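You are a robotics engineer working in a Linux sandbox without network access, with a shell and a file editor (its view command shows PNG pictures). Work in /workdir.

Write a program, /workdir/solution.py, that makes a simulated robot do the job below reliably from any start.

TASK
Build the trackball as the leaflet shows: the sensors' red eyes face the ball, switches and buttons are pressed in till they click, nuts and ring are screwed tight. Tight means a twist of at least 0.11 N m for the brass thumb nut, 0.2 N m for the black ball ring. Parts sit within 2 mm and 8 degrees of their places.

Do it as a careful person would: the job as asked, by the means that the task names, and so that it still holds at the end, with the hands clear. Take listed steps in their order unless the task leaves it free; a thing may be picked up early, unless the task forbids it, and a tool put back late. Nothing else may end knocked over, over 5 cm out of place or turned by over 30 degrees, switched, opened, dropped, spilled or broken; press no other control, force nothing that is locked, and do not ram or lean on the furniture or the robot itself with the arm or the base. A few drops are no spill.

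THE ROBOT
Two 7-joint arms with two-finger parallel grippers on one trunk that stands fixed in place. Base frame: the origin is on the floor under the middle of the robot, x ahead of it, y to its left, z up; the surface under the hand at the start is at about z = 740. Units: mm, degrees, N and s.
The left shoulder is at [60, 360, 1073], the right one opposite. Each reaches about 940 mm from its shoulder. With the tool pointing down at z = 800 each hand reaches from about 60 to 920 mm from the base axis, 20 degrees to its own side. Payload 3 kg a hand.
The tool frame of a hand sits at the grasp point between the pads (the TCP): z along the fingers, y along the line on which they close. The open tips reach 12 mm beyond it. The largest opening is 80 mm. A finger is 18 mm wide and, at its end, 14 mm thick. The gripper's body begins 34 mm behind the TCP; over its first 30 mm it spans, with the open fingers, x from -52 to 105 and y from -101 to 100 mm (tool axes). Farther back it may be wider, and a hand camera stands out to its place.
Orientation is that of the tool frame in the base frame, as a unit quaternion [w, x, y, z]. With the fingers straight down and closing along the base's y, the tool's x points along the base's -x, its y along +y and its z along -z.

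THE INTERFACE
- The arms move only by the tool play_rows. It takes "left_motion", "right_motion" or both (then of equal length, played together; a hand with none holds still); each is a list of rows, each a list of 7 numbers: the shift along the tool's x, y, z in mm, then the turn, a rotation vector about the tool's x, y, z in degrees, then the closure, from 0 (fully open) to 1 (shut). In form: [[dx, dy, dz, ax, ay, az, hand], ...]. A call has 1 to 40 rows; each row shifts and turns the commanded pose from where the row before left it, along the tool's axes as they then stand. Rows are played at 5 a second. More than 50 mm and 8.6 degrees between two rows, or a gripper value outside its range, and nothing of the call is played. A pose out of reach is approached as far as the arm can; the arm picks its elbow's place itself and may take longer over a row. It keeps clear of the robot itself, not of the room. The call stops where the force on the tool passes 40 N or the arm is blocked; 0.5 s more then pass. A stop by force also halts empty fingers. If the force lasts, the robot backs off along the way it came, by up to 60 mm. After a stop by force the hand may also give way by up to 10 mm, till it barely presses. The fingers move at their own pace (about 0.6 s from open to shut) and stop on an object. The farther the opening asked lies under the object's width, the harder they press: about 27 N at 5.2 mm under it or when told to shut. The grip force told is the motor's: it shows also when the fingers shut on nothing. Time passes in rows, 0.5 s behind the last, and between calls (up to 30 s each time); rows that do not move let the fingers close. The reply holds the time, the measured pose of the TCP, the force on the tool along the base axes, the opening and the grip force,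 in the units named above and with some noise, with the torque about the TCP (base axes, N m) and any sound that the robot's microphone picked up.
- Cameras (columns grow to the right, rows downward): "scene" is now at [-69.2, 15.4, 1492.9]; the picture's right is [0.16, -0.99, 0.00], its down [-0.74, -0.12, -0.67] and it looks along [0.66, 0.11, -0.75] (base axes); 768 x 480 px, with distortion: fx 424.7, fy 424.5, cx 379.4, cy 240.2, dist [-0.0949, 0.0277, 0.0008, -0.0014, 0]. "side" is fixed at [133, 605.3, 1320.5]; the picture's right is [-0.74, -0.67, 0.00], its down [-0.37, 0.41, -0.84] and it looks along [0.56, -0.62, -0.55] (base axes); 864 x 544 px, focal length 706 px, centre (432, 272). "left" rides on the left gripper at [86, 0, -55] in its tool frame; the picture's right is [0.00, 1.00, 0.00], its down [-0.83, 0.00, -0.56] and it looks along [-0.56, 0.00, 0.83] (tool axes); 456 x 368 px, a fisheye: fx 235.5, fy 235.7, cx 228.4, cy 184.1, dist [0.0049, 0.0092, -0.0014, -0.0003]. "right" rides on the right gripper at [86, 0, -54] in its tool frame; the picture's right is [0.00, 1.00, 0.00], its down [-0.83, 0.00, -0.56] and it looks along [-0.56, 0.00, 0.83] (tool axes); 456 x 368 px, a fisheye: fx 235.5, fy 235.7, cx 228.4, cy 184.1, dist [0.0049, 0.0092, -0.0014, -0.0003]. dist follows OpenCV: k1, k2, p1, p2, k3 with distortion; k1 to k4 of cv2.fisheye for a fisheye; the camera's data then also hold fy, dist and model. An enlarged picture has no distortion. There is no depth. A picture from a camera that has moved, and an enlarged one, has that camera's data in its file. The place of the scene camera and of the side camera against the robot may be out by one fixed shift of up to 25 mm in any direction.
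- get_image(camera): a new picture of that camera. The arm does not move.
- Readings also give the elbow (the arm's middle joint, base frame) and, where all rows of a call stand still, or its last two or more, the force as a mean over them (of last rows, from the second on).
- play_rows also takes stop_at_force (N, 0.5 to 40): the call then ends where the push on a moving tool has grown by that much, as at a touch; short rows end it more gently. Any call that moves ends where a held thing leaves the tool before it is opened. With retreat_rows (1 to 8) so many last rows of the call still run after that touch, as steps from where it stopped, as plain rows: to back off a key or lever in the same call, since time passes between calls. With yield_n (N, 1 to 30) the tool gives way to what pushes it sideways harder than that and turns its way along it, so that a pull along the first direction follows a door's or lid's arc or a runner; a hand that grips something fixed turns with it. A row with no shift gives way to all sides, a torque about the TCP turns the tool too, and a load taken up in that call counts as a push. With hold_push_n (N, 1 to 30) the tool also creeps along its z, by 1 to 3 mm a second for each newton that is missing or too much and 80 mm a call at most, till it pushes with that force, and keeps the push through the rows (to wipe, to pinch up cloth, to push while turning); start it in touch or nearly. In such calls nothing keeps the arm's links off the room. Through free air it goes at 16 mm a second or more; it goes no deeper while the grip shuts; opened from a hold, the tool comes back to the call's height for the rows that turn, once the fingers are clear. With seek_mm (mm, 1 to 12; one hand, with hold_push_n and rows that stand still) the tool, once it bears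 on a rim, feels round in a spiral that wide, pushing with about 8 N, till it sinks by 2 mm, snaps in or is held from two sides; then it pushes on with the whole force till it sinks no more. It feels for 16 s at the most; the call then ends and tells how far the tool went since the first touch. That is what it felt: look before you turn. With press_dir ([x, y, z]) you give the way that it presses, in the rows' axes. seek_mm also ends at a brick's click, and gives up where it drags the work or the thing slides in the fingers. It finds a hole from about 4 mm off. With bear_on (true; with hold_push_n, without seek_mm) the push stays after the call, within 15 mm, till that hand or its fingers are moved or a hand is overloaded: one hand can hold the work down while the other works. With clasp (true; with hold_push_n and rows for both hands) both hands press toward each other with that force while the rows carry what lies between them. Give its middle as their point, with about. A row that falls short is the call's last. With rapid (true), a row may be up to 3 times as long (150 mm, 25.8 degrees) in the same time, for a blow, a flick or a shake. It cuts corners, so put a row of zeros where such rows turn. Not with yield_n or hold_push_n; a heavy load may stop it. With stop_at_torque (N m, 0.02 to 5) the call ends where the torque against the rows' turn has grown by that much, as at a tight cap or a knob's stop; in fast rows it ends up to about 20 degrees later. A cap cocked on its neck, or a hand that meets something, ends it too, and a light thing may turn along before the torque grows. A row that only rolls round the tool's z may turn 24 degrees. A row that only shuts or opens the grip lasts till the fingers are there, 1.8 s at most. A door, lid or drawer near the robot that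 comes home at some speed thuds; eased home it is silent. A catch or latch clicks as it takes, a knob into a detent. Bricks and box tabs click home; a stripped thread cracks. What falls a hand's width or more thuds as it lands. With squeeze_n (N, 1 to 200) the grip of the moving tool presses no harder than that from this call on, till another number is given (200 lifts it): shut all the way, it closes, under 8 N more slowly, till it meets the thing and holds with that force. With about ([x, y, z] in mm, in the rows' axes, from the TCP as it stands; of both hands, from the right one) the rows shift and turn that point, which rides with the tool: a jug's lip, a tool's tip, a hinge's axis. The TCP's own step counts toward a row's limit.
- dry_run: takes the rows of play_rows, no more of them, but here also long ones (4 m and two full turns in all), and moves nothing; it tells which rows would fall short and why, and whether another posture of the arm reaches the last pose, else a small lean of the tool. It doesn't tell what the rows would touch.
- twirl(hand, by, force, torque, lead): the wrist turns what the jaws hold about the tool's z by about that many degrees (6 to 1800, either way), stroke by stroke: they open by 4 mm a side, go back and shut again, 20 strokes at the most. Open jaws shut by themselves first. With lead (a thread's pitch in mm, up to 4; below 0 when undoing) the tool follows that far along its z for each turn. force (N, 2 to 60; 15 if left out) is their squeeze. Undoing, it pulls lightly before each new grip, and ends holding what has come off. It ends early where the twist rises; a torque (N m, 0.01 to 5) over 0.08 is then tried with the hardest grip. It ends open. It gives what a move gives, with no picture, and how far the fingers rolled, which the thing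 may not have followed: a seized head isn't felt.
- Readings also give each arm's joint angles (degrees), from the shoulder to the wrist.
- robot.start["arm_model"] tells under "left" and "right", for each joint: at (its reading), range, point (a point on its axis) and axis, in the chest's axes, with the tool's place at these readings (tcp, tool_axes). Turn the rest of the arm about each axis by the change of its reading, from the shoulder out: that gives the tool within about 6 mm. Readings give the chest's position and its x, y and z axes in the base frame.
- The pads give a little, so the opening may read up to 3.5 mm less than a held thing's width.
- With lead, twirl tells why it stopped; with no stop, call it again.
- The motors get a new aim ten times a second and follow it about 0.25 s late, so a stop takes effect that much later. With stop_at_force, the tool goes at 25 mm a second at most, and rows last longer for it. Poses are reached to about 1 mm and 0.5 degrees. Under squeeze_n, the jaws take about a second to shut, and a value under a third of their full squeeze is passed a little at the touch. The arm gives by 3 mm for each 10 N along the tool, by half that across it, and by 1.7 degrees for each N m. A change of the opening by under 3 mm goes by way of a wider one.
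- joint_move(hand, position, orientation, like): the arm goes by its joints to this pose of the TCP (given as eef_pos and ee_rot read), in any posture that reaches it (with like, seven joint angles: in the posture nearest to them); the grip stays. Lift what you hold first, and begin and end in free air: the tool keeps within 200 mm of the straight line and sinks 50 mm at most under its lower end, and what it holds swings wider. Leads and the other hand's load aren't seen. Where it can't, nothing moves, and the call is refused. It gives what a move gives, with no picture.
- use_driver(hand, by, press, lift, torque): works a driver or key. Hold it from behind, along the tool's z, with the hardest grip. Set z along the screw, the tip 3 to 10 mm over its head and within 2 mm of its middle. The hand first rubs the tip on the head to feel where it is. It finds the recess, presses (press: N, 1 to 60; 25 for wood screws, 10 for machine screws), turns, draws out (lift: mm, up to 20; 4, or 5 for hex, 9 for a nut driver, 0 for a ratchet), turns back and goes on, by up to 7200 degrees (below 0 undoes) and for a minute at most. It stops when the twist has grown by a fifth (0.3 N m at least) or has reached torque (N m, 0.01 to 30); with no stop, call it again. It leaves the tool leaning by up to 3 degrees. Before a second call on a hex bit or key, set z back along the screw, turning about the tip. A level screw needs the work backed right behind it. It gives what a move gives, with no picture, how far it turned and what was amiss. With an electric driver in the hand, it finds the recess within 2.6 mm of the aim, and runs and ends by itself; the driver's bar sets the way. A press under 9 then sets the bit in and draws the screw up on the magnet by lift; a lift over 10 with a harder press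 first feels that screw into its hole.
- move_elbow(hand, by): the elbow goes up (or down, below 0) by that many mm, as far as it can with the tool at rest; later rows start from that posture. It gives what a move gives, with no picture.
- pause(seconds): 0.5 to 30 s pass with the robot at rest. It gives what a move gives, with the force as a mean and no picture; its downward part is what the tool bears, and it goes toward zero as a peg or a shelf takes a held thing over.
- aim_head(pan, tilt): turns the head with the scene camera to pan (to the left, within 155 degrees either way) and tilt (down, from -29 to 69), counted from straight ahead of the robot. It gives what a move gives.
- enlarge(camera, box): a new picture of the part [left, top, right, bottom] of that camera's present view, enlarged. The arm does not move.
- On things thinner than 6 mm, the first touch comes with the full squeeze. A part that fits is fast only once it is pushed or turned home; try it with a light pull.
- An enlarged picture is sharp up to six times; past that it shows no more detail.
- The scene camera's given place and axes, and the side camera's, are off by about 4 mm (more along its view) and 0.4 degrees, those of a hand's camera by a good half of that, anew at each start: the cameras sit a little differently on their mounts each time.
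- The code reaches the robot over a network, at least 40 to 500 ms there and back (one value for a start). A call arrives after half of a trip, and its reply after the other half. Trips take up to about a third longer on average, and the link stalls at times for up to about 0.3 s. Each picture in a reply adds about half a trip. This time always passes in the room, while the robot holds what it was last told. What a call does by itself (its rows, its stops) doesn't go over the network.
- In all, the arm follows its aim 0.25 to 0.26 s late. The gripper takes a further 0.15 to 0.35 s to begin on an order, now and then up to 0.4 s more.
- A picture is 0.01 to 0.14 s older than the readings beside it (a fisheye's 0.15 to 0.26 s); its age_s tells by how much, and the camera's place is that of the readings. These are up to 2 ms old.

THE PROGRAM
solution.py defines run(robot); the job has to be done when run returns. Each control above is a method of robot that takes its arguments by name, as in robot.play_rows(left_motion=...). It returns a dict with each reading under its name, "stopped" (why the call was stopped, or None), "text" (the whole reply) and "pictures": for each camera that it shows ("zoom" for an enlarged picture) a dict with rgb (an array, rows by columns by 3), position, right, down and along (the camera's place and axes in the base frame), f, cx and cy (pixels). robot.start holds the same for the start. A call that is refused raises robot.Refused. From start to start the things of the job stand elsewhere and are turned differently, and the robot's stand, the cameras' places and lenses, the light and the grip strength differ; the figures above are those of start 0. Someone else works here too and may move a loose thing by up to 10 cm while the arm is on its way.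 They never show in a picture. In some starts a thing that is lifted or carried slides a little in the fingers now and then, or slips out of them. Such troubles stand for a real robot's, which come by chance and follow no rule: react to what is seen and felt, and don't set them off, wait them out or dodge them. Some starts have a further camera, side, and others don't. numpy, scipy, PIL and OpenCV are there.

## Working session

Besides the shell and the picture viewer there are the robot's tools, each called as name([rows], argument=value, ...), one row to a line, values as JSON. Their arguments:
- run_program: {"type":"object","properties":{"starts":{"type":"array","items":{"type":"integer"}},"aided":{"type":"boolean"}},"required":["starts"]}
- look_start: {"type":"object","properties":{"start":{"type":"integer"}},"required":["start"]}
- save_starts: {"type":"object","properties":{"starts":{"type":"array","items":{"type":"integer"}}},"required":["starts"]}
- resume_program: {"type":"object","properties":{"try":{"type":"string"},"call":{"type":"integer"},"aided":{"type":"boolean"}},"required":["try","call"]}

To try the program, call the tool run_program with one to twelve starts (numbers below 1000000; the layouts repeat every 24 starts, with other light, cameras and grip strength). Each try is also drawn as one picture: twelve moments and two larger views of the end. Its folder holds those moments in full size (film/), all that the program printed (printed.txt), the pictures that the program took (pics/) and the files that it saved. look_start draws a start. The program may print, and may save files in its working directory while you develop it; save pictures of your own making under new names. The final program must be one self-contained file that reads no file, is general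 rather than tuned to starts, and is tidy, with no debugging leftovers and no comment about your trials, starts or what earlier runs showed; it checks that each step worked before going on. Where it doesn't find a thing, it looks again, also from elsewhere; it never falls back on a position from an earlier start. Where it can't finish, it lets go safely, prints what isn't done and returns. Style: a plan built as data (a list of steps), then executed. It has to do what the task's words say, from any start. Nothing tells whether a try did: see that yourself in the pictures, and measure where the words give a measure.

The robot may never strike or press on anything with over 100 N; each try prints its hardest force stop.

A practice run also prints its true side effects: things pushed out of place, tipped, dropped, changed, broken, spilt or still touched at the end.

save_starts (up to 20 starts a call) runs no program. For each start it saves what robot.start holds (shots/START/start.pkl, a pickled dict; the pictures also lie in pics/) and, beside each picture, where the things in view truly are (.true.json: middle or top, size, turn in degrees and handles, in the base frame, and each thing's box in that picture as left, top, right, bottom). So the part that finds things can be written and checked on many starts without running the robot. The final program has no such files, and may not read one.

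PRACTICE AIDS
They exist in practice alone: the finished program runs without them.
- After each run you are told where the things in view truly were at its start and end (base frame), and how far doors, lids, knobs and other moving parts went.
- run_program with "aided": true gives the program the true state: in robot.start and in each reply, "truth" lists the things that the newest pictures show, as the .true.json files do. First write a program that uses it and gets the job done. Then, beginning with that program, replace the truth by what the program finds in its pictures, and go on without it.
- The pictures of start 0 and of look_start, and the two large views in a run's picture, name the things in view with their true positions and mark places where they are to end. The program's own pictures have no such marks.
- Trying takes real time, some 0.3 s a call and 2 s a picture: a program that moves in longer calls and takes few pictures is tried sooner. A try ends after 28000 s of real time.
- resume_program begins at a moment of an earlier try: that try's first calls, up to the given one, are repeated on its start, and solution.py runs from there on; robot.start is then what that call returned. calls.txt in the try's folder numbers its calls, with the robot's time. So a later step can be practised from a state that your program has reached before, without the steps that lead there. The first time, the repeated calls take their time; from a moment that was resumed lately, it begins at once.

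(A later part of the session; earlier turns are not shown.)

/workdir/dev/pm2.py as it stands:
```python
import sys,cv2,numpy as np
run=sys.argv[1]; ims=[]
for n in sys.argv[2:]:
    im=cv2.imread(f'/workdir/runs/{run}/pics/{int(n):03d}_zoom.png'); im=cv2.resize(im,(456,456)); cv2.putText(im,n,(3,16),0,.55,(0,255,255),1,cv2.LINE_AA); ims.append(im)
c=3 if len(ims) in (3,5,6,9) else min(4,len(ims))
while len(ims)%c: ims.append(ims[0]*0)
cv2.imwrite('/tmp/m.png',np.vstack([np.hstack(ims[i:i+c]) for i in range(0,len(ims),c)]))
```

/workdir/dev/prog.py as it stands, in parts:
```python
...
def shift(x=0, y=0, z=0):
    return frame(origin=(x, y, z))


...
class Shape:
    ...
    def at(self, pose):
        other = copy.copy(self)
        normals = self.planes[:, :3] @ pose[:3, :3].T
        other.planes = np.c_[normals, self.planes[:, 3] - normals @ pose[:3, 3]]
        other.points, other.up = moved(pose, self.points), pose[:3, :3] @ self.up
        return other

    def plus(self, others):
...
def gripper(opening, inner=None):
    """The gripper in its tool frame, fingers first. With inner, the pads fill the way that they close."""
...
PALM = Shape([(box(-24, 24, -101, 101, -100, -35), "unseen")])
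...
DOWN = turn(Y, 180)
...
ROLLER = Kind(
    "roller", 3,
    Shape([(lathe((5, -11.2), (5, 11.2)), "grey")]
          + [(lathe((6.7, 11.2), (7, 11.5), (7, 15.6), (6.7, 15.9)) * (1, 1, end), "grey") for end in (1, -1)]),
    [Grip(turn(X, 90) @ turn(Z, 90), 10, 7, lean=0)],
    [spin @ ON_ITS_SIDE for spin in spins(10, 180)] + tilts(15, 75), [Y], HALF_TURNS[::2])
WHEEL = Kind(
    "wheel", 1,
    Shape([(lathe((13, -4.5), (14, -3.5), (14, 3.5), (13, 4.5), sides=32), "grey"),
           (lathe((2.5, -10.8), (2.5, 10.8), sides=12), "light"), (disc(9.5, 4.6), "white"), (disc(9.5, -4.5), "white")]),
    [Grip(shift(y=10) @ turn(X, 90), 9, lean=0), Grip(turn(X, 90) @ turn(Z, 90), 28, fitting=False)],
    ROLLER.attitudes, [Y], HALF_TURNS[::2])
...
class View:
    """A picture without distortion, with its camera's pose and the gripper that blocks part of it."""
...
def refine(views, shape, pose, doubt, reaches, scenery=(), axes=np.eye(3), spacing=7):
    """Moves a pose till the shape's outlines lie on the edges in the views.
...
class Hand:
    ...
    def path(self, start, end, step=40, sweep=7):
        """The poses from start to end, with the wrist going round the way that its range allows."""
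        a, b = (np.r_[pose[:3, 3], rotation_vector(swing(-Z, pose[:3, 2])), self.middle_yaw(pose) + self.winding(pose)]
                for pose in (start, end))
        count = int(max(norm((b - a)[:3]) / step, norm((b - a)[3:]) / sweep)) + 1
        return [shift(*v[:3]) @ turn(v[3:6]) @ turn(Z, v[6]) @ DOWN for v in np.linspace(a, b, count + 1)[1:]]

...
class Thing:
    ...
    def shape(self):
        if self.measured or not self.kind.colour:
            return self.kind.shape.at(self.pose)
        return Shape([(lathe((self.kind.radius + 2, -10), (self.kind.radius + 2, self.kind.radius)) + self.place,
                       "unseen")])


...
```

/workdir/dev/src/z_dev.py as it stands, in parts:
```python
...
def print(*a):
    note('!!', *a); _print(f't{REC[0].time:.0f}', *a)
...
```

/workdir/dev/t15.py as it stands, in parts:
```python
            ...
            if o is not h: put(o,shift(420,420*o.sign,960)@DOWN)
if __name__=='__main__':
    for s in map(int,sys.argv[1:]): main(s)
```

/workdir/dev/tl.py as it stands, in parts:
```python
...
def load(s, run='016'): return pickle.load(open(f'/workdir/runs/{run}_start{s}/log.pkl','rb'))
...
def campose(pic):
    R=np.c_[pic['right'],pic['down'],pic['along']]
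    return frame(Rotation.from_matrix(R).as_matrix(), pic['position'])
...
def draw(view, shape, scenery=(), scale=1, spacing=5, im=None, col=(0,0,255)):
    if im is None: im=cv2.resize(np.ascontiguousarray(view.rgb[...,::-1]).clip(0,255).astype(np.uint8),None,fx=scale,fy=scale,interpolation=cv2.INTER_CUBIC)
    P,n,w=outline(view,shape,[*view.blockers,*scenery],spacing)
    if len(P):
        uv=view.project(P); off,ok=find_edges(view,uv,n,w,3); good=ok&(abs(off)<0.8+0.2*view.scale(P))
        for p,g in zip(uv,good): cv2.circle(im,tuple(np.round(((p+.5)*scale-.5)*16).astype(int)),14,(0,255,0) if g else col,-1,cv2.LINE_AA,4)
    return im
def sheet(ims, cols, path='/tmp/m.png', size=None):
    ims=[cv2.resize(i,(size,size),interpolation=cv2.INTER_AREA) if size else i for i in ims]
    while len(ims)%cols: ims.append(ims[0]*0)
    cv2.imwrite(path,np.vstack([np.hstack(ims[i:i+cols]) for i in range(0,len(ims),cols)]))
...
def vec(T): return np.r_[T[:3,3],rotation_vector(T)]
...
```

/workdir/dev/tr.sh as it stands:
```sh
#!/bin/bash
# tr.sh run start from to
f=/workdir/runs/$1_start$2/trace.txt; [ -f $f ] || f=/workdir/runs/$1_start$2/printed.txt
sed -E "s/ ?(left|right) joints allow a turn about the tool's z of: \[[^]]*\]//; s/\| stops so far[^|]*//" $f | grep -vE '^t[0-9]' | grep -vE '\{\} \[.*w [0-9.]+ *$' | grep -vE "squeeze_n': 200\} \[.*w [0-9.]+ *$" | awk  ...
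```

View /tmp/m.png

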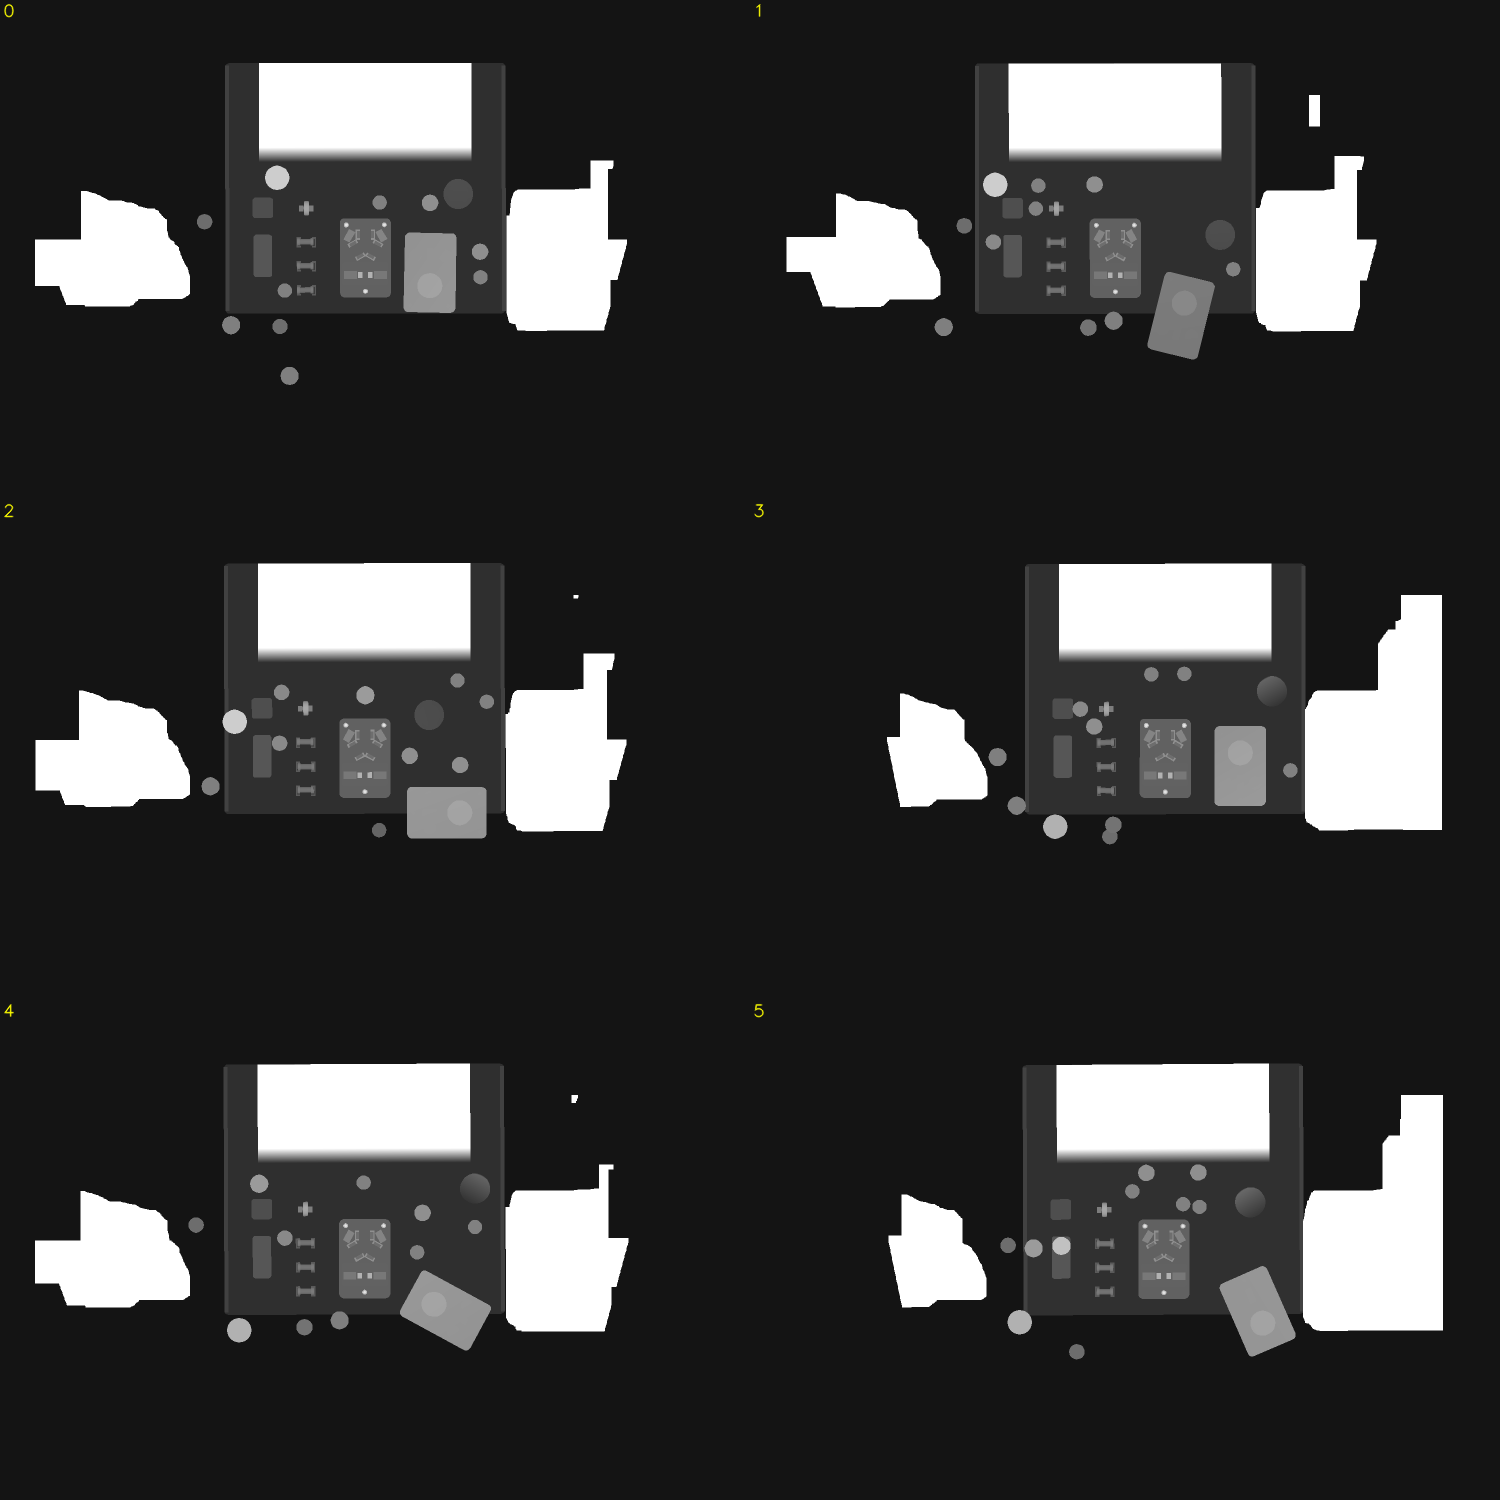

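```bash
cd /workdir/runs/018_start0; ls pics/*.png | xargs -n1 basename | head -60 | tr '\n' ' '; ls pics/*.png | wc -l; grep -n enlarge calls.txt | head -30 | tr '\n' ' '; cat pics/*_zoom.json | head -c 900
```

```text
000_left.png 000_right.png 000_scene.png 000_side.png 003_zoom.png 004_zoom.png 006_zoom.png 007_zoom.png 008_zoom.png 009_zoom.png 010_zoom.png 011_zoom.png 012_zoom.png 013_zoom.png 017_zoom.png 020_zoom.png 022_zoom.png 028_zoom.png 031_zoom.png 034_zoom.png 043_zoom.png 046_zoom.png 049_zoom.png 052_zoom.png 058_zoom.png 060_zoom.png 064_zoom.png 069_zoom.png 072_zoom.png 075_zoom.png 078_zoom.png 084_zoom.png 086_zoom.png 090_zoom.png 096_zoom.png 100_zoom.png 103_zoom.png 105_zoom.png 111_zoom.png 114_zoom.png 117_zoom.png 125_zoom.png 127_zoom.png 130_zoom.png 132_zoom.png 138_zoom.png 140_zoom.png 143_zoom.png 153_zoom.png 157_zoom.png 159_zoom.png 161_zoom.png 167_zoom.png 169_zoom.png 172_zoom.png 181_zoom.png 184_zoom.png 186_zoom.png 188_zoom.png 192_zoom.png 105
3:3 4.7 s enlarge 4:4 5.1 s enlarge 5:5 5.4 s enlarge 6:6 5.8 s enlarge 7:7 6.1 s enlarge 8:8 6.8 s enlarge 9:9 7.2 s enlarge 10:10 7.6 s enlarge 11:11 7.9 s enlarge 12:12 8.3 s enlarge 15:15 22.7 s enlarge 17:17 27.9 s enlarge 19:19 31.8 s enlarge 24:24 37.9 s enlarge 26:26 41.0 s enlarge 29:29 44.9 s enlarge 36:36 54.1 s enlarge 38:38 57.7 s enlarge 40:40 62.9 s enlarge 42:42 70.0 s enlarge 47:47 76.3 s enlarge 49:49 80.4 s enlarge 52:52 84.2 s enlarge 56:56 90.4 s enlarge 58:58 95.1 s enlarge 60:60 100.3 s enlarge 62:62 107.2 s enlarge 67:67 113.4 s enlarge 69:69 117.4 s enlarge 72:72 121.8 s enlarge {"position": [567.6, 229.6, 1170.2], "right": [-0.0026, 1.0, 0.0001], "down": [0.9248, 0.0024, 0.3805], "along": [0.3805, 0.0011, -0.9248], "f": 314.0, "cx": 229.9, "cy": 62.5, "age_s":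 0.222}{"position": [567.6, 229.6, 1170.3], "right": [-0.0026, 1.0, 0.0001], "down": [0.9247, 0.0024, 0.3806], "along": [0.3806, 0.0011, -0.9247], "f": 308.5, "cx": 25.3, "cy": 452.6, "age_s": 0.226}{"position": [567.6, 229.6, 1170.3], "right": [-0.0025, 1.0, 0.0001], "down": [0.9247, 0.0023, 0.3806], "along": [0.3806, 0.0011, -0.9247], "f": 307.1, "cx": 431.8, "cy": 452.4, "age_s": 0.22}{"position": [567.6, 229.6, 1170.2], "right": [-0.0025, 1.0, 0.0001], "down": [0.9247, 0.0023, 0.3806], "along": [0.3806, 0.0011, -0.9248], "f": 404.4, "cx": 52.4, "cy": 163.8, "age_s": 0.238}{"position": [567.6, 229.6, 1170.2], "right": [-0.0025, 1.0, 0.0002], "down": [0.9248, 0.0023, 0.3806], "along": [0.3806, 0.0011, -0xargs: basename: terminated by signal 13
```

```bash
cd /workdir/dev; cat > rl.py <<'EOF'
import glob,os
def picmap(run):
    d=f'/workdir/runs/{run}'
    calls=[int(l.split()[0]) for l in open(d+'/calls.txt') if 'enlarge' in l]
    pics=sorted(glob.glob(d+'/pics/*_zoom.png'),key=lambda p:int(os.path.basename(p).split('_')[0]))
    assert len(calls)==len(pics),(len(calls),len(pics))
    return dict(zip(calls,pics))
EOF
sed -i "s#^run=sys.argv\[1\]; ims=\[\]#from rl import picmap\nrun=sys.argv[1]; ims=[]; PM=picmap(run)#; s#cv2.imread(f'[^)]*)[^)]*)#cv2.imread(PM[int(n)])#" pm2.py; rm /tmp/m.png; python3 pm2.py 018_start0 24 26 29 137 139 142
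```

```text
(no output)
```

View /tmp/m.png

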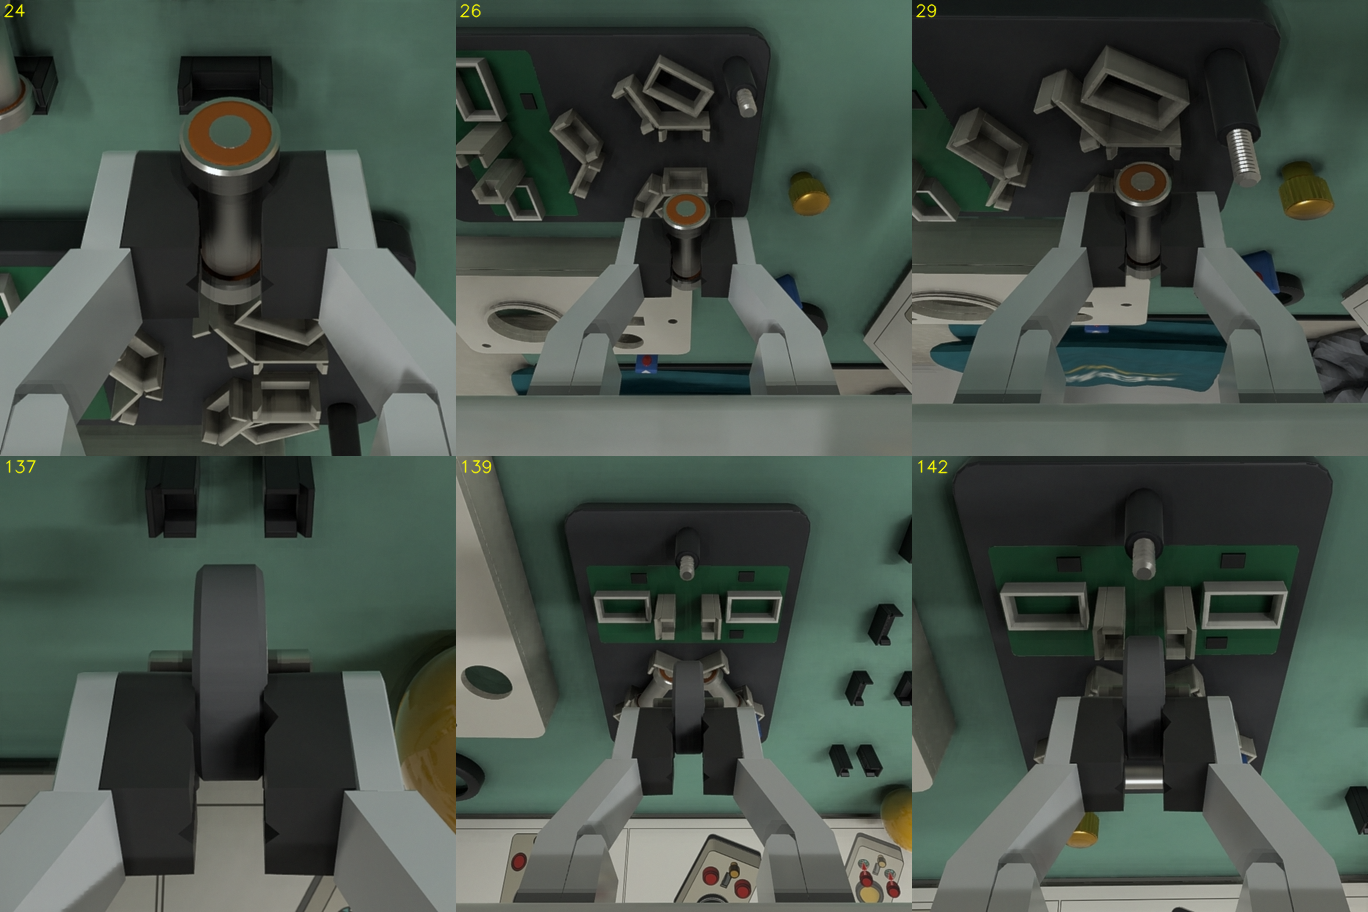

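```bash
cd /workdir/dev; cat > t16.py <<'EOF'
from tl import *
from rl import picmap
import json
run='018_start0'; PM=picmap(run); d=f'/workdir/runs/{run}/pics/'
def J(p): j=json.load(open(p)); return {k:np.array(v) if isinstance(v,list) else v for k,v in j.items()}
nominal=inv(shift(620.5,303.6,1044.8)@DOWN)@campose(J(d+'000_left.json'))
def pic(n): return cv2.imread(PM[n])[...,::-1].copy(), J(PM[n].replace('.png','.json'))
rgb,j=pic(3); mount=nominal
fit=refine([View(rgb,mount,j['f'],(j['cx']-.5,j['cy']-.5))],gripper(69.7).at(inv(mount)),mount,(2.5,2.5,5,.15,.15,.2),(6,4,3,2,1,.6,.6),axes=mount[:3,:3],spacing=4)
mount=mount@inv(fit.pose)@mount; print(vec(inv(nominal)@mount),fit.quality)
def V(n,w):
    rgb,j=pic(n); tool=campose(j)@inv(nominal)
    return View(rgb,tool@mount,j['f'],(j['cx']-.5,j['cy']-.5),[gripper(w).plus([PALM]).at(tool)]),tool
if __name__=='__main__':
    ims=[]
    for n,k,hold,w in ((24,ROLLER,shift(0,0,7.3)@inv(ROLLER.grips[0].pose),9),(47,ROLLER,shift(0,0,6.4)@inv(ROLLER.grips[0].pose),9),(137,WHEEL,shift(0,0,7.6)@inv(WHEEL.grips[0].pose),8)):
        v,tool=V(n,w); im=draw(v,k.shape.at(tool@hold),scale=1); v.blockers=[]; ims.append(draw(v,gripper(w).at(tool),im=im,col=(255,0,0)))
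    sheet(ims,3)
EOF
python3 t16.py
```

```text
[ 1.27 -0.51  1.39  0.    0.01  0.01] 0.9029126213592233
```

View /tmp/m.png

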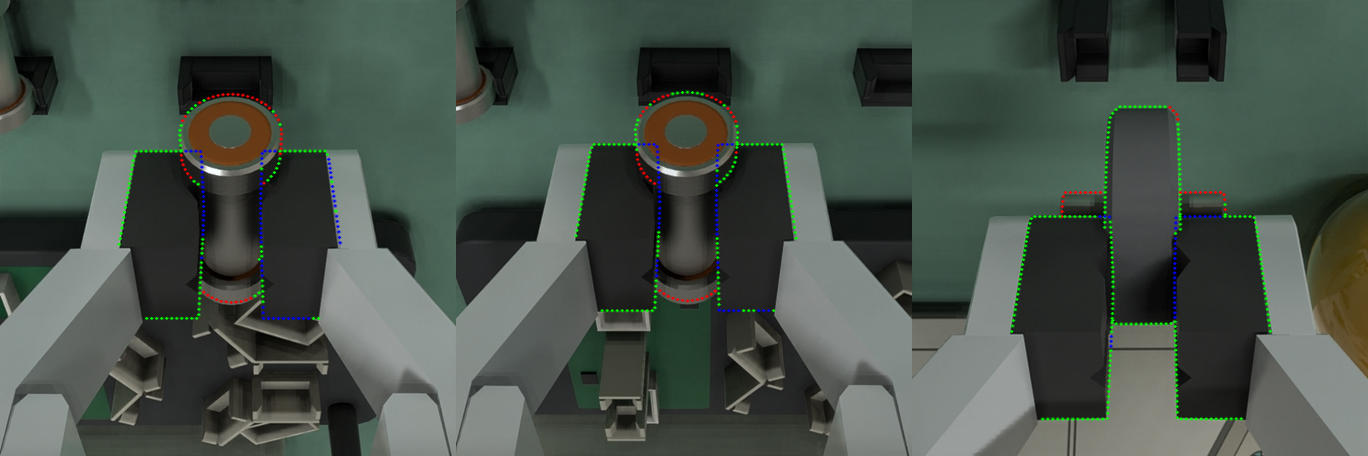

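```bash
cd /workdir/dev; ./tr.sh 018 2 0 202 260 | grep -vE "chassis q|load True|goal" | tail -n +8 | cut -c1-250; grep -E "\[(9[0-9]|10[0-9]) t" ../runs/018_start2/printed.txt | cut -c1-200 | head -0
```

```text
[34 t52]      l {'hold_push_n': 8, 'seek_mm': 3} [681.0, 28.0, 782.0] F [-0.7, 0.6, -0.2] Tz 0.02 w 8.7 | the left tool went since the first touch: [1.3, 4.5, -0.6] | stopped in row 5 (left hand): the force on the tool passed its l
[34 t52] !! roller 1: it stopped 2.7 mm short of its seat
[35 t53]      l {'stop_at_force': 6} [678.8, 22.6, 790.9] F [-0.1, -1.5, 0.3] Tz 0.04 w 8.7 
[40 t59]      l {'stop_at_force': 5} [680.0, 23.1, 782.7] F [-1.1, 0.2, 0.2] Tz 0.03 w 8.7 | stopped in row 7 (left hand): the force 
[41 t63]      l {'hold_push_n': 8, 'seek_mm': 3} [681.5, 27.9, 781.9] F [0.2, -0.3, 0.5] Tz -0.02 w 8.7 | the left tool went since the first touch: [1.5, 4.8, -0.6] | stopped in row 5 (left hand): the force on the tool passed its l
[41 t63] !! roller 1: it stopped 2.5 mm short of its seat
[42 t65]      l {'stop_at_force': 6} [679.3, 23.0, 791.3] F [0.2, -0.3, -0.5] Tz 0.02 w 8.7 
[44 t67]      l {'stop_at_force': 5} [679.8, 22.5, 782.7] F [-0.4, -0.2, 0.4] Tz 0.02 w 8.7 | stopped in row 7 (left hand): the force 
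[45 t75]      l {'hold_push_n': 8, 'seek_mm': 3} [678.8, 26.6, 782.0] F [-0.7, 0.1, 3.5] Tz -0.03 w 8.7 | the left tool went since the first touch: [-1.1, 4.1, -0.6] | stopped in row 5 (left hand): it sank and bears again, or is he
[45 t75] !! roller 1: it stopped 2.8 mm short of its seat
[45 t75] !! roller 1: the roller does not go in
[45 t75] == recover roller 1
[48 t82]      l {'stop_at_force': 4} [456.9, 73.0, 756.4] F [-0.3, -0.5, -0.2] Tz 0.02 w 8.6 | stopped in row 9 (left hand): the force 
[50 t84]   put down [456.68  70.27 746.02]
[60 t93] stock True [632.26  20.17 759.4    0.     0.     0.11] [('cover', 523, -144, 0.99), ('ball', 705, 279, 0.91), ('ring', 720, -109, 0.92), ('button', 577, 328, 0.96), ('button', 761, 18, 0.72), ('sensor', 636, -70, 0.78), ('sensor', 620, -171,
[60 t93] == fit roller 1
[65 t112]   recognise roller 2 q0.93 [616.46 138.03 759.29] tilt 0
[65 t112]   grasp left c13 [616.46 137.99 766.29] tilt0 wind-23 w10 op26 direct True
[69 t119]      l {'stop_at_force': 6} [616.5, 138.5, 765.5] F [0.5, 0.0, 0.7] Tz -0.01 w 26.1 
[76 t128]      l {'stop_at_force': 6} [679.7, 26.4, 790.1] F [-0.4, 0.6, -0.6] Tz 0.01 w 9.1 
[80 t132]      l {'stop_at_force': 5} [679.1, 23.9, 784.4] F [0.6, -2.9, 0.7] Tz -0.03 w 9.1 | stopped in row 6 (left hand): the force 
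[81 t150]      l {'hold_push_n': 8, 'seek_mm': 3} [676.4, 17.1, 774.1] F [6.7, 5.8, 4.9] Tz -0.08 w 9.0 | the left tool went since the first touch: [-2.6, -5.3, -3.4] 
[85 t155]   sits roller 1 True q0.86 52 [-0.4  -0.34  0.4   0.14 -0.   -0.18]
[85 t155] == fit roller 2
[89 t163]   recognise roller 2 q0.88 [568.28 138.19 758.99] tilt 0
[89 t163]   grasp left c9 [568.28 138.18 765.99] tilt0 wind-21 w10 op26 direct True
[93 t172]      l {'stop_at_force': 6} [567.8, 138.6, 765.6] F [0.6, 0.6, -0.3] Tz 0.0 w 25.5 
[100 t182]      l {'stop_at_force': 6} [652.4, 37.2, 791.2] F [0.2, 0.1, -0.3] Tz -0.01 w 9.2 
[104 t186]      l {'stop_at_force': 5} [651.6, 36.5, 785.2] F [-0.9, -0.3, 0.4] Tz -0.02 w 9.2 | stopped in row 5 (left hand): the force 
[105 t190]      l {'hold_push_n': 8, 'seek_mm': 3} [647.4, 35.0, 776.9] F [-0.1, 0.1, 1.0] Tz -0.01 w 9.2 | the left tool went since the first touch: [-3.9, -1.6, -8.1] | stopped in row 5 (left hand): it sank and bears again, or is h
[108 t193]   sits roller 2 True q0.86 53 [-0.62  0.06  0.11 -0.14  0.24  0.14]
[108 t193] == fit roller 3
[112 t202]   recognise roller 2 q0.21 [ 521.67 -112.91  758.25] tilt 3
[112 t202] !! roller 3: a close look shows no roller at [ 520. -101.  747.]
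[112 t202] == recover roller 3
[124 t212] stock True [629.73  15.77 759.39  -0.    -0.    -0.71] [('cover', 524, -144, 0.98), ('ball', 705, 281, 0.91), ('ring', 719, -108, 0.95), ('button', 577, 329, 0.96), ('button', 760, 19, 0.72), ('sensor', 635, -69, 0.77), ('sensor', 619, -17
[124 t212] == fit roller 3
[129 t237]   recognise roller 2 q0.38 [ 524.78 -110.33  761.02] tilt 9
[131 t240]   recognise roller 3 q0.41 [ 523.64 -111.6   768.  ] tilt 1
[131 t240] !! roller 3: a close look shows no roller at [ 524. -122.  754.]
[131 t240] == recover roller 3
[143 t254] stock True [629.68  15.6  759.4   -0.    -0.    -0.7 ] [('cover', 524, -144, 0.98), ('ball', 708, 281, 0.72), ('ring', 720, -109, 0.96), ('button', 578, 329, 0.85), ('button', 753, 24, 0.69), ('sensor', 620, -171, 0.66), ('sensor', 632, -7
[143 t254] == fit roller 3
[148 t275]   recognise roller 2 q0.27 [755.07  14.78 760.54] tilt 58
[148 t275] !! roller 3: a close look shows no roller at [767.  25. 754.]
[148 t275] == recover roller 3
[160 t285] stock True [629.75  15.27 759.38  -0.     0.    -0.71] [('cover', 523, -144, 0.91), ('ball', 706, 278, 0.88), ('ring', 717, -109, 0.92), ('button', 577, 328, 0.99), ('button', 861, 370, 0.59), ('sensor', 617, -171, 0.8), ('sensor', 634, -6
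[160 t285] == fit roller 3
[165 t304]   recognise roller 2 q0.42 [595.7   47.04 765.54] tilt 27
[167 t309]   recognise roller 3 q0.37 [595.04  50.71 762.48] tilt 22
[167 t309] !! roller 3: a close look shows no roller at [598.  57. 772.]
[167 t309] == recover roller 3
[177 t320] stock True [629.73  16.14 759.4    0.    -0.    -0.69] [('cover', 523, -143, 0.99), ('ball', 705, 280, 0.91), ('ring', 719, -109, 0.96), ('button', 577, 328, 0.96), ('button', 761, 18, 0.71), ('sensor', 636, -70, 0.77), ('sensor', 619, -17
[177 t320] == fit roller 3
[182 t341]   recognise roller 2 q0.27 [ 559.96 -102.29  743.32] tilt 82
[182 t341] !! roller 3: a close look shows no roller at [ 556. -115.  754.]
[182 t341] == recover roller 3
[194 t354] stock True [629.19  16.21 759.4   -0.     0.    -0.67] [('cover', 523, -143, 0.99), ('ball', 707, 282, 0.72), ('ring', 720, -108, 0.96), ('button', 577, 329, 0.84), ('button', 753, 25, 0.68), ('sensor', 620, -171, 0.66), ('sensor', 632, -7
[194 t354] == fit roller 3
[199 t378]   recognise roller 2 q0.22 [633.94 -67.73 743.91] tilt 76
[199 t378] !! roller 3: a close look shows no roller at [634. -73. 754.]
[202 t382]      r {} [573.1, -116.1, 876.1] F [-0.2, -0.2, 0.6] Tz 0.01 w 60.0 | the right forearm leant on something, up to 31 N | stopped in row 4 (right hand): the arm was blocked (forearm on something 
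[202 t382] !! clearing the right hand: the right hand was stopped: stopped in row 4 (right hand): the arm was blocked (forearm on something outside); the commanded pose is now the measured one
[202 t382] !! Not done: roller 3, sensor 1, sensor 2, scroll wheel, switch 1, switch 2, look over the inside, cover, thumb nut 1, thumb nut 2, thumb nut 3, ball, ball ring, button 1, button 2, look over the trackball
```

```bash
cd /workdir/dev; ./tr.sh 018 1 0 300 230 | grep -vE "stop_at_force': 6|recognise|grasp" | cut -c1-200 | awk 'NR>28' | head -120
```

```text
[69 t134]   chassis q0.85 354 [633.16  20.23 758.97  -0.02   0.05   0.01]
[69 t134]   goal [646.07   4.01 777.81] tilt 7.3 off [ 0.33  0.79 38.99]
[72 t139]   load True q0.53 [-3.1   0.14  8.9 ] w 9.0 tilt 9.1
[72 t139]   chassis q0.86 309 [632.95  20.34 758.65   0.03   0.03   0.06]
[72 t139]   goal [646.19   3.89 777.21] tilt 1.7 off [-0.49 -0.79 11.49]
[76 t146]      l {'stop_at_force': 5} [646.6, 5.1, 783.0] F [0.6, -0.3, 0.8] Tz -0.03 w 9.0 | stopped in row 5 (left hand): the force 
[77 t153]      l {'hold_push_n': 8, 'seek_mm': 3} [649.8, 2.5, 775.6] F [-0.5, 0.9, 1.1] Tz 0.0 w 9.0 | the left tool went since the first touch: [3.3, -2.5, -7.3] | stopped in row 5 (left hand): it s
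[80 t157]   chassis q0.81 457 [632.72  20.33 758.94   0.02   0.1    0.05]
[80 t157]   sits roller 3 True q0.78 56 [ 0.24  0.22  0.12  0.1   0.17 -0.41]
[80 t157] == fit sensor 1
[91 t184]   load True q0.96 [-1.15  0.2  15.25] w 7.3 tilt 1.6
[93 t188]   load True q0.91 [-1.33  0.14 15.4 ] w 7.4 tilt 0.7
[93 t188]   chassis q0.85 329 [632.95  20.5  759.2    0.05   0.03   0.03]
[93 t188]   goal [676.36  53.51 784.69] tilt 2.1 off [-0.86  0.29 38.41]
[96 t192]   load True q0.93 [-1.16  0.16 15.33] w 7.4 tilt 0.6
[96 t192]   chassis q0.82 262 [632.97  20.67 759.31   0.02   0.02   0.04]
[96 t192]   goal [676.51  53.71 784.72] tilt 2.5 off [-0.51  0.19 11.38]
[100 t199]      l {'stop_at_force': 5} [677.1, 53.4, 789.5] F [0.8, -0.5, 0.4] Tz 0.03 w 7.3 | stopped in row 7 (left hand): the force 
[101 t217]      l {'hold_push_n': 8, 'seek_mm': 3} [672.2, 54.8, 787.0] F [-1.8, -1.5, 5.1] Tz 0.02 w 7.3 | the left tool went since the first touch: [-5.1, 1.6, -0.2]
[101 t217] !! sensor 1: it stopped 2.3 mm short of its seat
[103 t218]   load True q0.92 [-1.2   0.03 15.31] w 7.3 tilt 0.6
[103 t218]   chassis q0.38 262 [632.97  20.67 759.31   0.02   0.02   0.04]
[103 t218]   goal [676.52  53.64 784.71] tilt 1.7 off [0.18 1.36 9.19]
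[106 t223]      l {'stop_at_force': 5} [677.5, 53.9, 793.6] F [-0.3, -0.3, -0.4] Tz 0.0 w 7.3 | stopped in row 4 (left hand): the force 
[107 t229]      l {'hold_push_n': 8, 'seek_mm': 3} [674.2, 54.8, 787.4] F [0.7, 0.2, -0.4] Tz 0.01 w 7.3 | the left tool went since the first touch: [-3.3, 0.7, -6.0] | stopped in row 5 (left hand): i
[107 t229] !! sensor 1: it stopped 2.7 mm short of its seat
[109 t231]   load True q0.92 [-1.22  0.12 15.33] w 7.3 tilt 0.2
[109 t231]   chassis q0.39 267 [632.97  20.67 759.31   0.02   0.02   0.04]
[109 t231]   goal [676.35  53.52 784.73] tilt 1.4 off [ 0.55 -0.22 11.77]
[111 t235]      l {'stop_at_force': 5} [675.9, 53.3, 791.7] F [-1.3, -0.4, 0.3] Tz -0.04 w 7.3 | stopped in row 5 (left hand): the force 
[112 t240]      l {'hold_push_n': 8, 'seek_mm': 3} [673.9, 54.2, 787.8] F [0.5, -0.6, -0.3] Tz 0.0 w 7.3 | the left tool went since the first touch: [-2.5, 0.9, -4.0] | stopped in row 5 (left hand): i
[112 t240] !! sensor 1: it stopped 3.1 mm short of its seat
[112 t240] !! sensor 1: the sensor does not go in
[112 t240] == recover sensor 1
[115 t248]      l {'stop_at_force': 4} [456.4, 170.2, 765.7] F [-0.1, -0.1, 0.0] Tz 0.0 w 7.3 | stopped in row 9 (left hand): the force 
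[117 t251]   put down [457.43 169.37 750.38]
[127 t259] stock True [630.44  19.06 759.39   0.    -0.     1.3 ] [('cover', 517, -113, 0.91), ('ball', 779, 259, 0.83), ('ring', 681, -191, 0.92), ('button', 495, 362, 0.91), ('button', 508, 20, 0.84
[127 t259] == fit sensor 1
[139 t294]   load True q0.95 [-0.51  0.06 15.15] w 7.4 tilt 1.3
[141 t299]   load True q0.91 [-0.51  0.08 15.05] w 7.4 tilt 0.3
[141 t299]   chassis q0.79 393 [630.32  21.11 759.24   0.02  -0.02   1.42]
[141 t299]   goal [674.71  53.8  784.41] tilt 1.2 off [ 0.49 -1.8  38.29]
[144 t304]   load True q0.93 [-0.87  0.06 15.34] w 7.4 tilt 0.3
[144 t304]   chassis q0.76 304 [630.4   20.99 759.22  -0.    -0.03   1.34]
[144 t304]   goal [675.12  53.43 784.66] tilt 1.1 off [-0.32  0.47 11.64]
[148 t310]      l {'stop_at_force': 5} [675.2, 53.8, 790.7] F [-0.3, 0.7, 0.1] Tz 0.01 w 7.4 | stopped in row 5 (left hand): the force 
[149 t318]      l {'hold_push_n': 8, 'seek_mm': 3} [673.2, 54.7, 787.7] F [-3.8, 1.1, 3.2] Tz 0.01 w 7.4 | the left tool went since the first touch: [-1.6, 0.4, -2.3] | stopped in row 5 (left hand): i
[149 t318] !! sensor 1: it stopped 3.0 mm short of its seat
[151 t319]   load True q0.93 [-0.61  0.06 15.25] w 7.4 tilt 0.7
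[151 t319]   chassis q0.77 299 [629.72  21.23 759.32   0.    -0.04   1.43]
[151 t319]   goal [674.26  53.8  784.68] tilt 1.6 off [ 1.44 -0.7  11.72]
[155 t325]      l {'stop_at_force': 5} [674.2, 54.3, 790.3] F [-0.5, 0.7, -0.1] Tz 0.0 w 7.4 | stopped in row 6 (left hand): the force 
[156 t332]      l {'hold_push_n': 8, 'seek_mm': 3} [673.5, 55.0, 787.3] F [-0.2, -0.7, 0.8] Tz 0.0 w 7.4 | the left tool went since the first touch: [-0.5, 0.7, -2.8] | stopped in row 5 (left hand): i
[156 t332] !! sensor 1: it stopped 2.6 mm short of its seat
[158 t333]   load True q0.93 [-0.67  0.09 15.27] w 7.4 tilt 0.3
[158 t333]   chassis q0.75 305 [629.96  21.27 759.02   0.01  -0.01   1.51]
[158 t333]   goal [674.43  53.9  784.39] tilt 1.3 off [ 1.07  0.9  11.31]
[162 t339]      l {'stop_at_force': 5} [674.8, 52.8, 791.5] F [-0.9, 1.0, -0.2] Tz -0.01 w 7.4 | stopped in row 4 (left hand): the force 
[163 t347]      l {'hold_push_n': 8, 'seek_mm': 3} [674.0, 54.7, 787.6] F [-1.1, 1.8, 1.2] Tz -0.02 w 7.4 | the left tool went since the first touch: [-0.7, 1.7, -3.8] | stopped in row 5 (left hand): 
[163 t347] !! sensor 1: it stopped 3.2 mm short of its seat
[163 t347] !! sensor 1: the sensor does not go in
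[163 t347] == recover sensor 1
[166 t355]      l {'stop_at_force': 4} [430.0, 45.1, 765.7] F [-0.5, 0.0, -0.7] Tz 0.04 w 7.4 | stopped in row 9 (left hand): the force 
[168 t358]   put down [429.29  45.74 750.44]
[178 t370] stock True [629.71  19.01 759.39  -0.     0.     1.52] [('cover', 519, -115, 0.94), ('ball', 781, 261, 0.63), ('ring', 682, -192, 0.93), ('button', 509, 21, 0.86), ('button', 496, 362, 0.84
[178 t370] == fit sensor 1
[190 t406]   load True q0.97 [ 0.1  -0.13 17.42] w 16.9 tilt 0.7
[191 t409]      l {} [615.8, 49.3, 829.2] F [1.3, -0.4, 0.1] Tz 0.0 w 0.0 | stopped in row 8 (left hand): the held thing left the tool; the commanded pose is now the measured one
[191 t409] !! sensor 1: the left hand was stopped: stopped in row 8 (left hand): the held thing left the tool; the commanded pose is now the measured one
[191 t409] == recover sensor 1
[203 t421] stock True [630.96  19.67 759.39  -0.    -0.     1.38] [('cover', 517, -110, 0.63), ('ball', 781, 257, 0.78), ('ring', 681, -190, 0.93), ('button', 496, 362, 0.93), ('button', 509, 20, 0.65
[203 t421] == fit sensor 1
[215 t457]   load True q0.95 [-0.09 -0.01 16.55] w 7.1 tilt 0.7
[217 t461]   load True q0.89 [-0.34 -0.   16.66] w 7.1 tilt 0.5
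[217 t461]   chassis q0.81 330 [629.74  21.32 759.09   0.05   0.04   1.46]
[217 t461]   goal [672.77  54.88 785.84] tilt 1.5 off [ 3.93 -2.08 38.46]
[220 t465]   load True q0.91 [-0.23  0.06 16.62] w 7.0 tilt 0.5
[220 t465]   chassis q0.73 265 [629.58  21.01 759.14   0.02   0.03   1.51]
[220 t465]   goal [672.62  54.67 785.83] tilt 2.0 off [-1.62 -0.77 11.27]
[222 t469]      l {'stop_at_force': 5} [673.5, 54.3, 790.7] F [0.9, 0.5, 0.9] Tz -0.01 w 7.0 | stopped in row 7 (left hand): the force 
[223 t487]      l {'hold_push_n': 8, 'seek_mm': 3} [671.3, 57.2, 787.4] F [-0.2, 4.7, 8.2] Tz 0.03 w 7.0 | the left tool went since the first touch: [-2.5, 2.5, -0.2]
[227 t492]   chassis q0.73 429 [627.77  22.03 759.1    0.04   0.09   2.94]
[227 t492]   sits sensor 1 True q0.84 65 [-0.01 -0.1   0.5   0.18  0.58 -0.3 ]
[227 t492] == fit sensor 2
[238 t516]   load True q0.97 [-1.96 -0.01 15.07] w 17.4 tilt 0.5
[239 t520]      l {} [537.4, 105.1, 825.1] F [0.7, 0.5, -1.0] Tz 0.0 w 0.1 | stopped in row 9 (left hand): the held thing left the tool; the commanded pose is now the measured one
[239 t520] !! sensor 2: the left hand was stopped: stopped in row 9 (left hand): the held thing left the tool; the commanded pose is now the measured one
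[239 t520] == recover sensor 2
[251 t530] stock True [627.51  20.62 759.39  -0.    -0.     2.78] [('cover', 519, -115, 0.95), ('ball', 780, 260, 0.83), ('ring', 679, -192, 0.74), ('button', 496, 362, 0.91), ('button', 508, 21, 0.84
[251 t530] == fit sensor 2
[264 t568]   load True q0.93 [-1.7  -0.05  9.61] w 17.3 tilt 91.2
[266 t573]      l {'stop_at_force': 4} [458.0, 147.1, 753.6] F [-0.6, 0.3, 0.4] Tz 0.0 w 17.3 | stopped in row 8 (left hand): the force 
[269 t577]   put down [456.85 145.68 744.01]
[281 t604]   load True q0.78 [-1.26 -0.31 14.79] w 17.3 tilt 87.9
[284 t612]      l {'stop_at_force': 4} [437.4, 152.9, 762.4] F [0.1, -0.5, 0.1] Tz 0.0 w 17.3 | stopped in row 9 (left hand): the force 
[286 t616]   put down [432.12 144.86 751.09]
[297 t639]   load True q0.96 [-1.06  0.04 15.28] w 17.1 tilt 0.4
[299 t645]   load True q0.87 [-2.21  0.   18.68] w 17.2 tilt 0.1
[299 t645]   chassis q0.84 351 [627.72  22.28 758.97   0.03   0.05   2.79]
[299 t645]   goal [672.68  -5.84 787.72] tilt 0.9 off [ 1.32 -3.06 36.78]
```

```bash
cd /workdir/runs/018_start2; ls film; grep "forearm" printed.txt | head -1 | cut -c1-500; python3 -c "
import cv2,glob,numpy as np
f=sorted(glob.glob('film/*.png')); print(f[-3:]); ims=[cv2.imread(x) for x in f[-2:]]; print([i.shape for i in ims])
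cv2.imwrite('/tmp/m.png',np.hstack([cv2.resize(i,(760,int(760*ims[0].shape[0]/ims[0].shape[1]))) for i in ims]))"
```

```text
00_0s.png
01_25s.png
02_42s.png
03_65s.png
04_89s.png
05_119s.png
06_150s.png
07_178s.png
08_213s.png
09_266s.png
10_317s.png
11_382s.png
[202 t382]      r {} [573.1, -116.1, 876.1] F [-0.2, -0.2, 0.6] Tz 0.01 w 60.0 right joints allow a turn about the tool's z of: [180.0, -240.0] | the right forearm leant on something, up to 31 N | stops so far: 3, the hardest at 40 N | stopped in row 4 (right hand): the arm was blocked (forearm on something 
['film/09_266s.png', 'film/10_317s.png', 'film/11_382s.png']
[(400, 640, 3), (400, 640, 3)]
```

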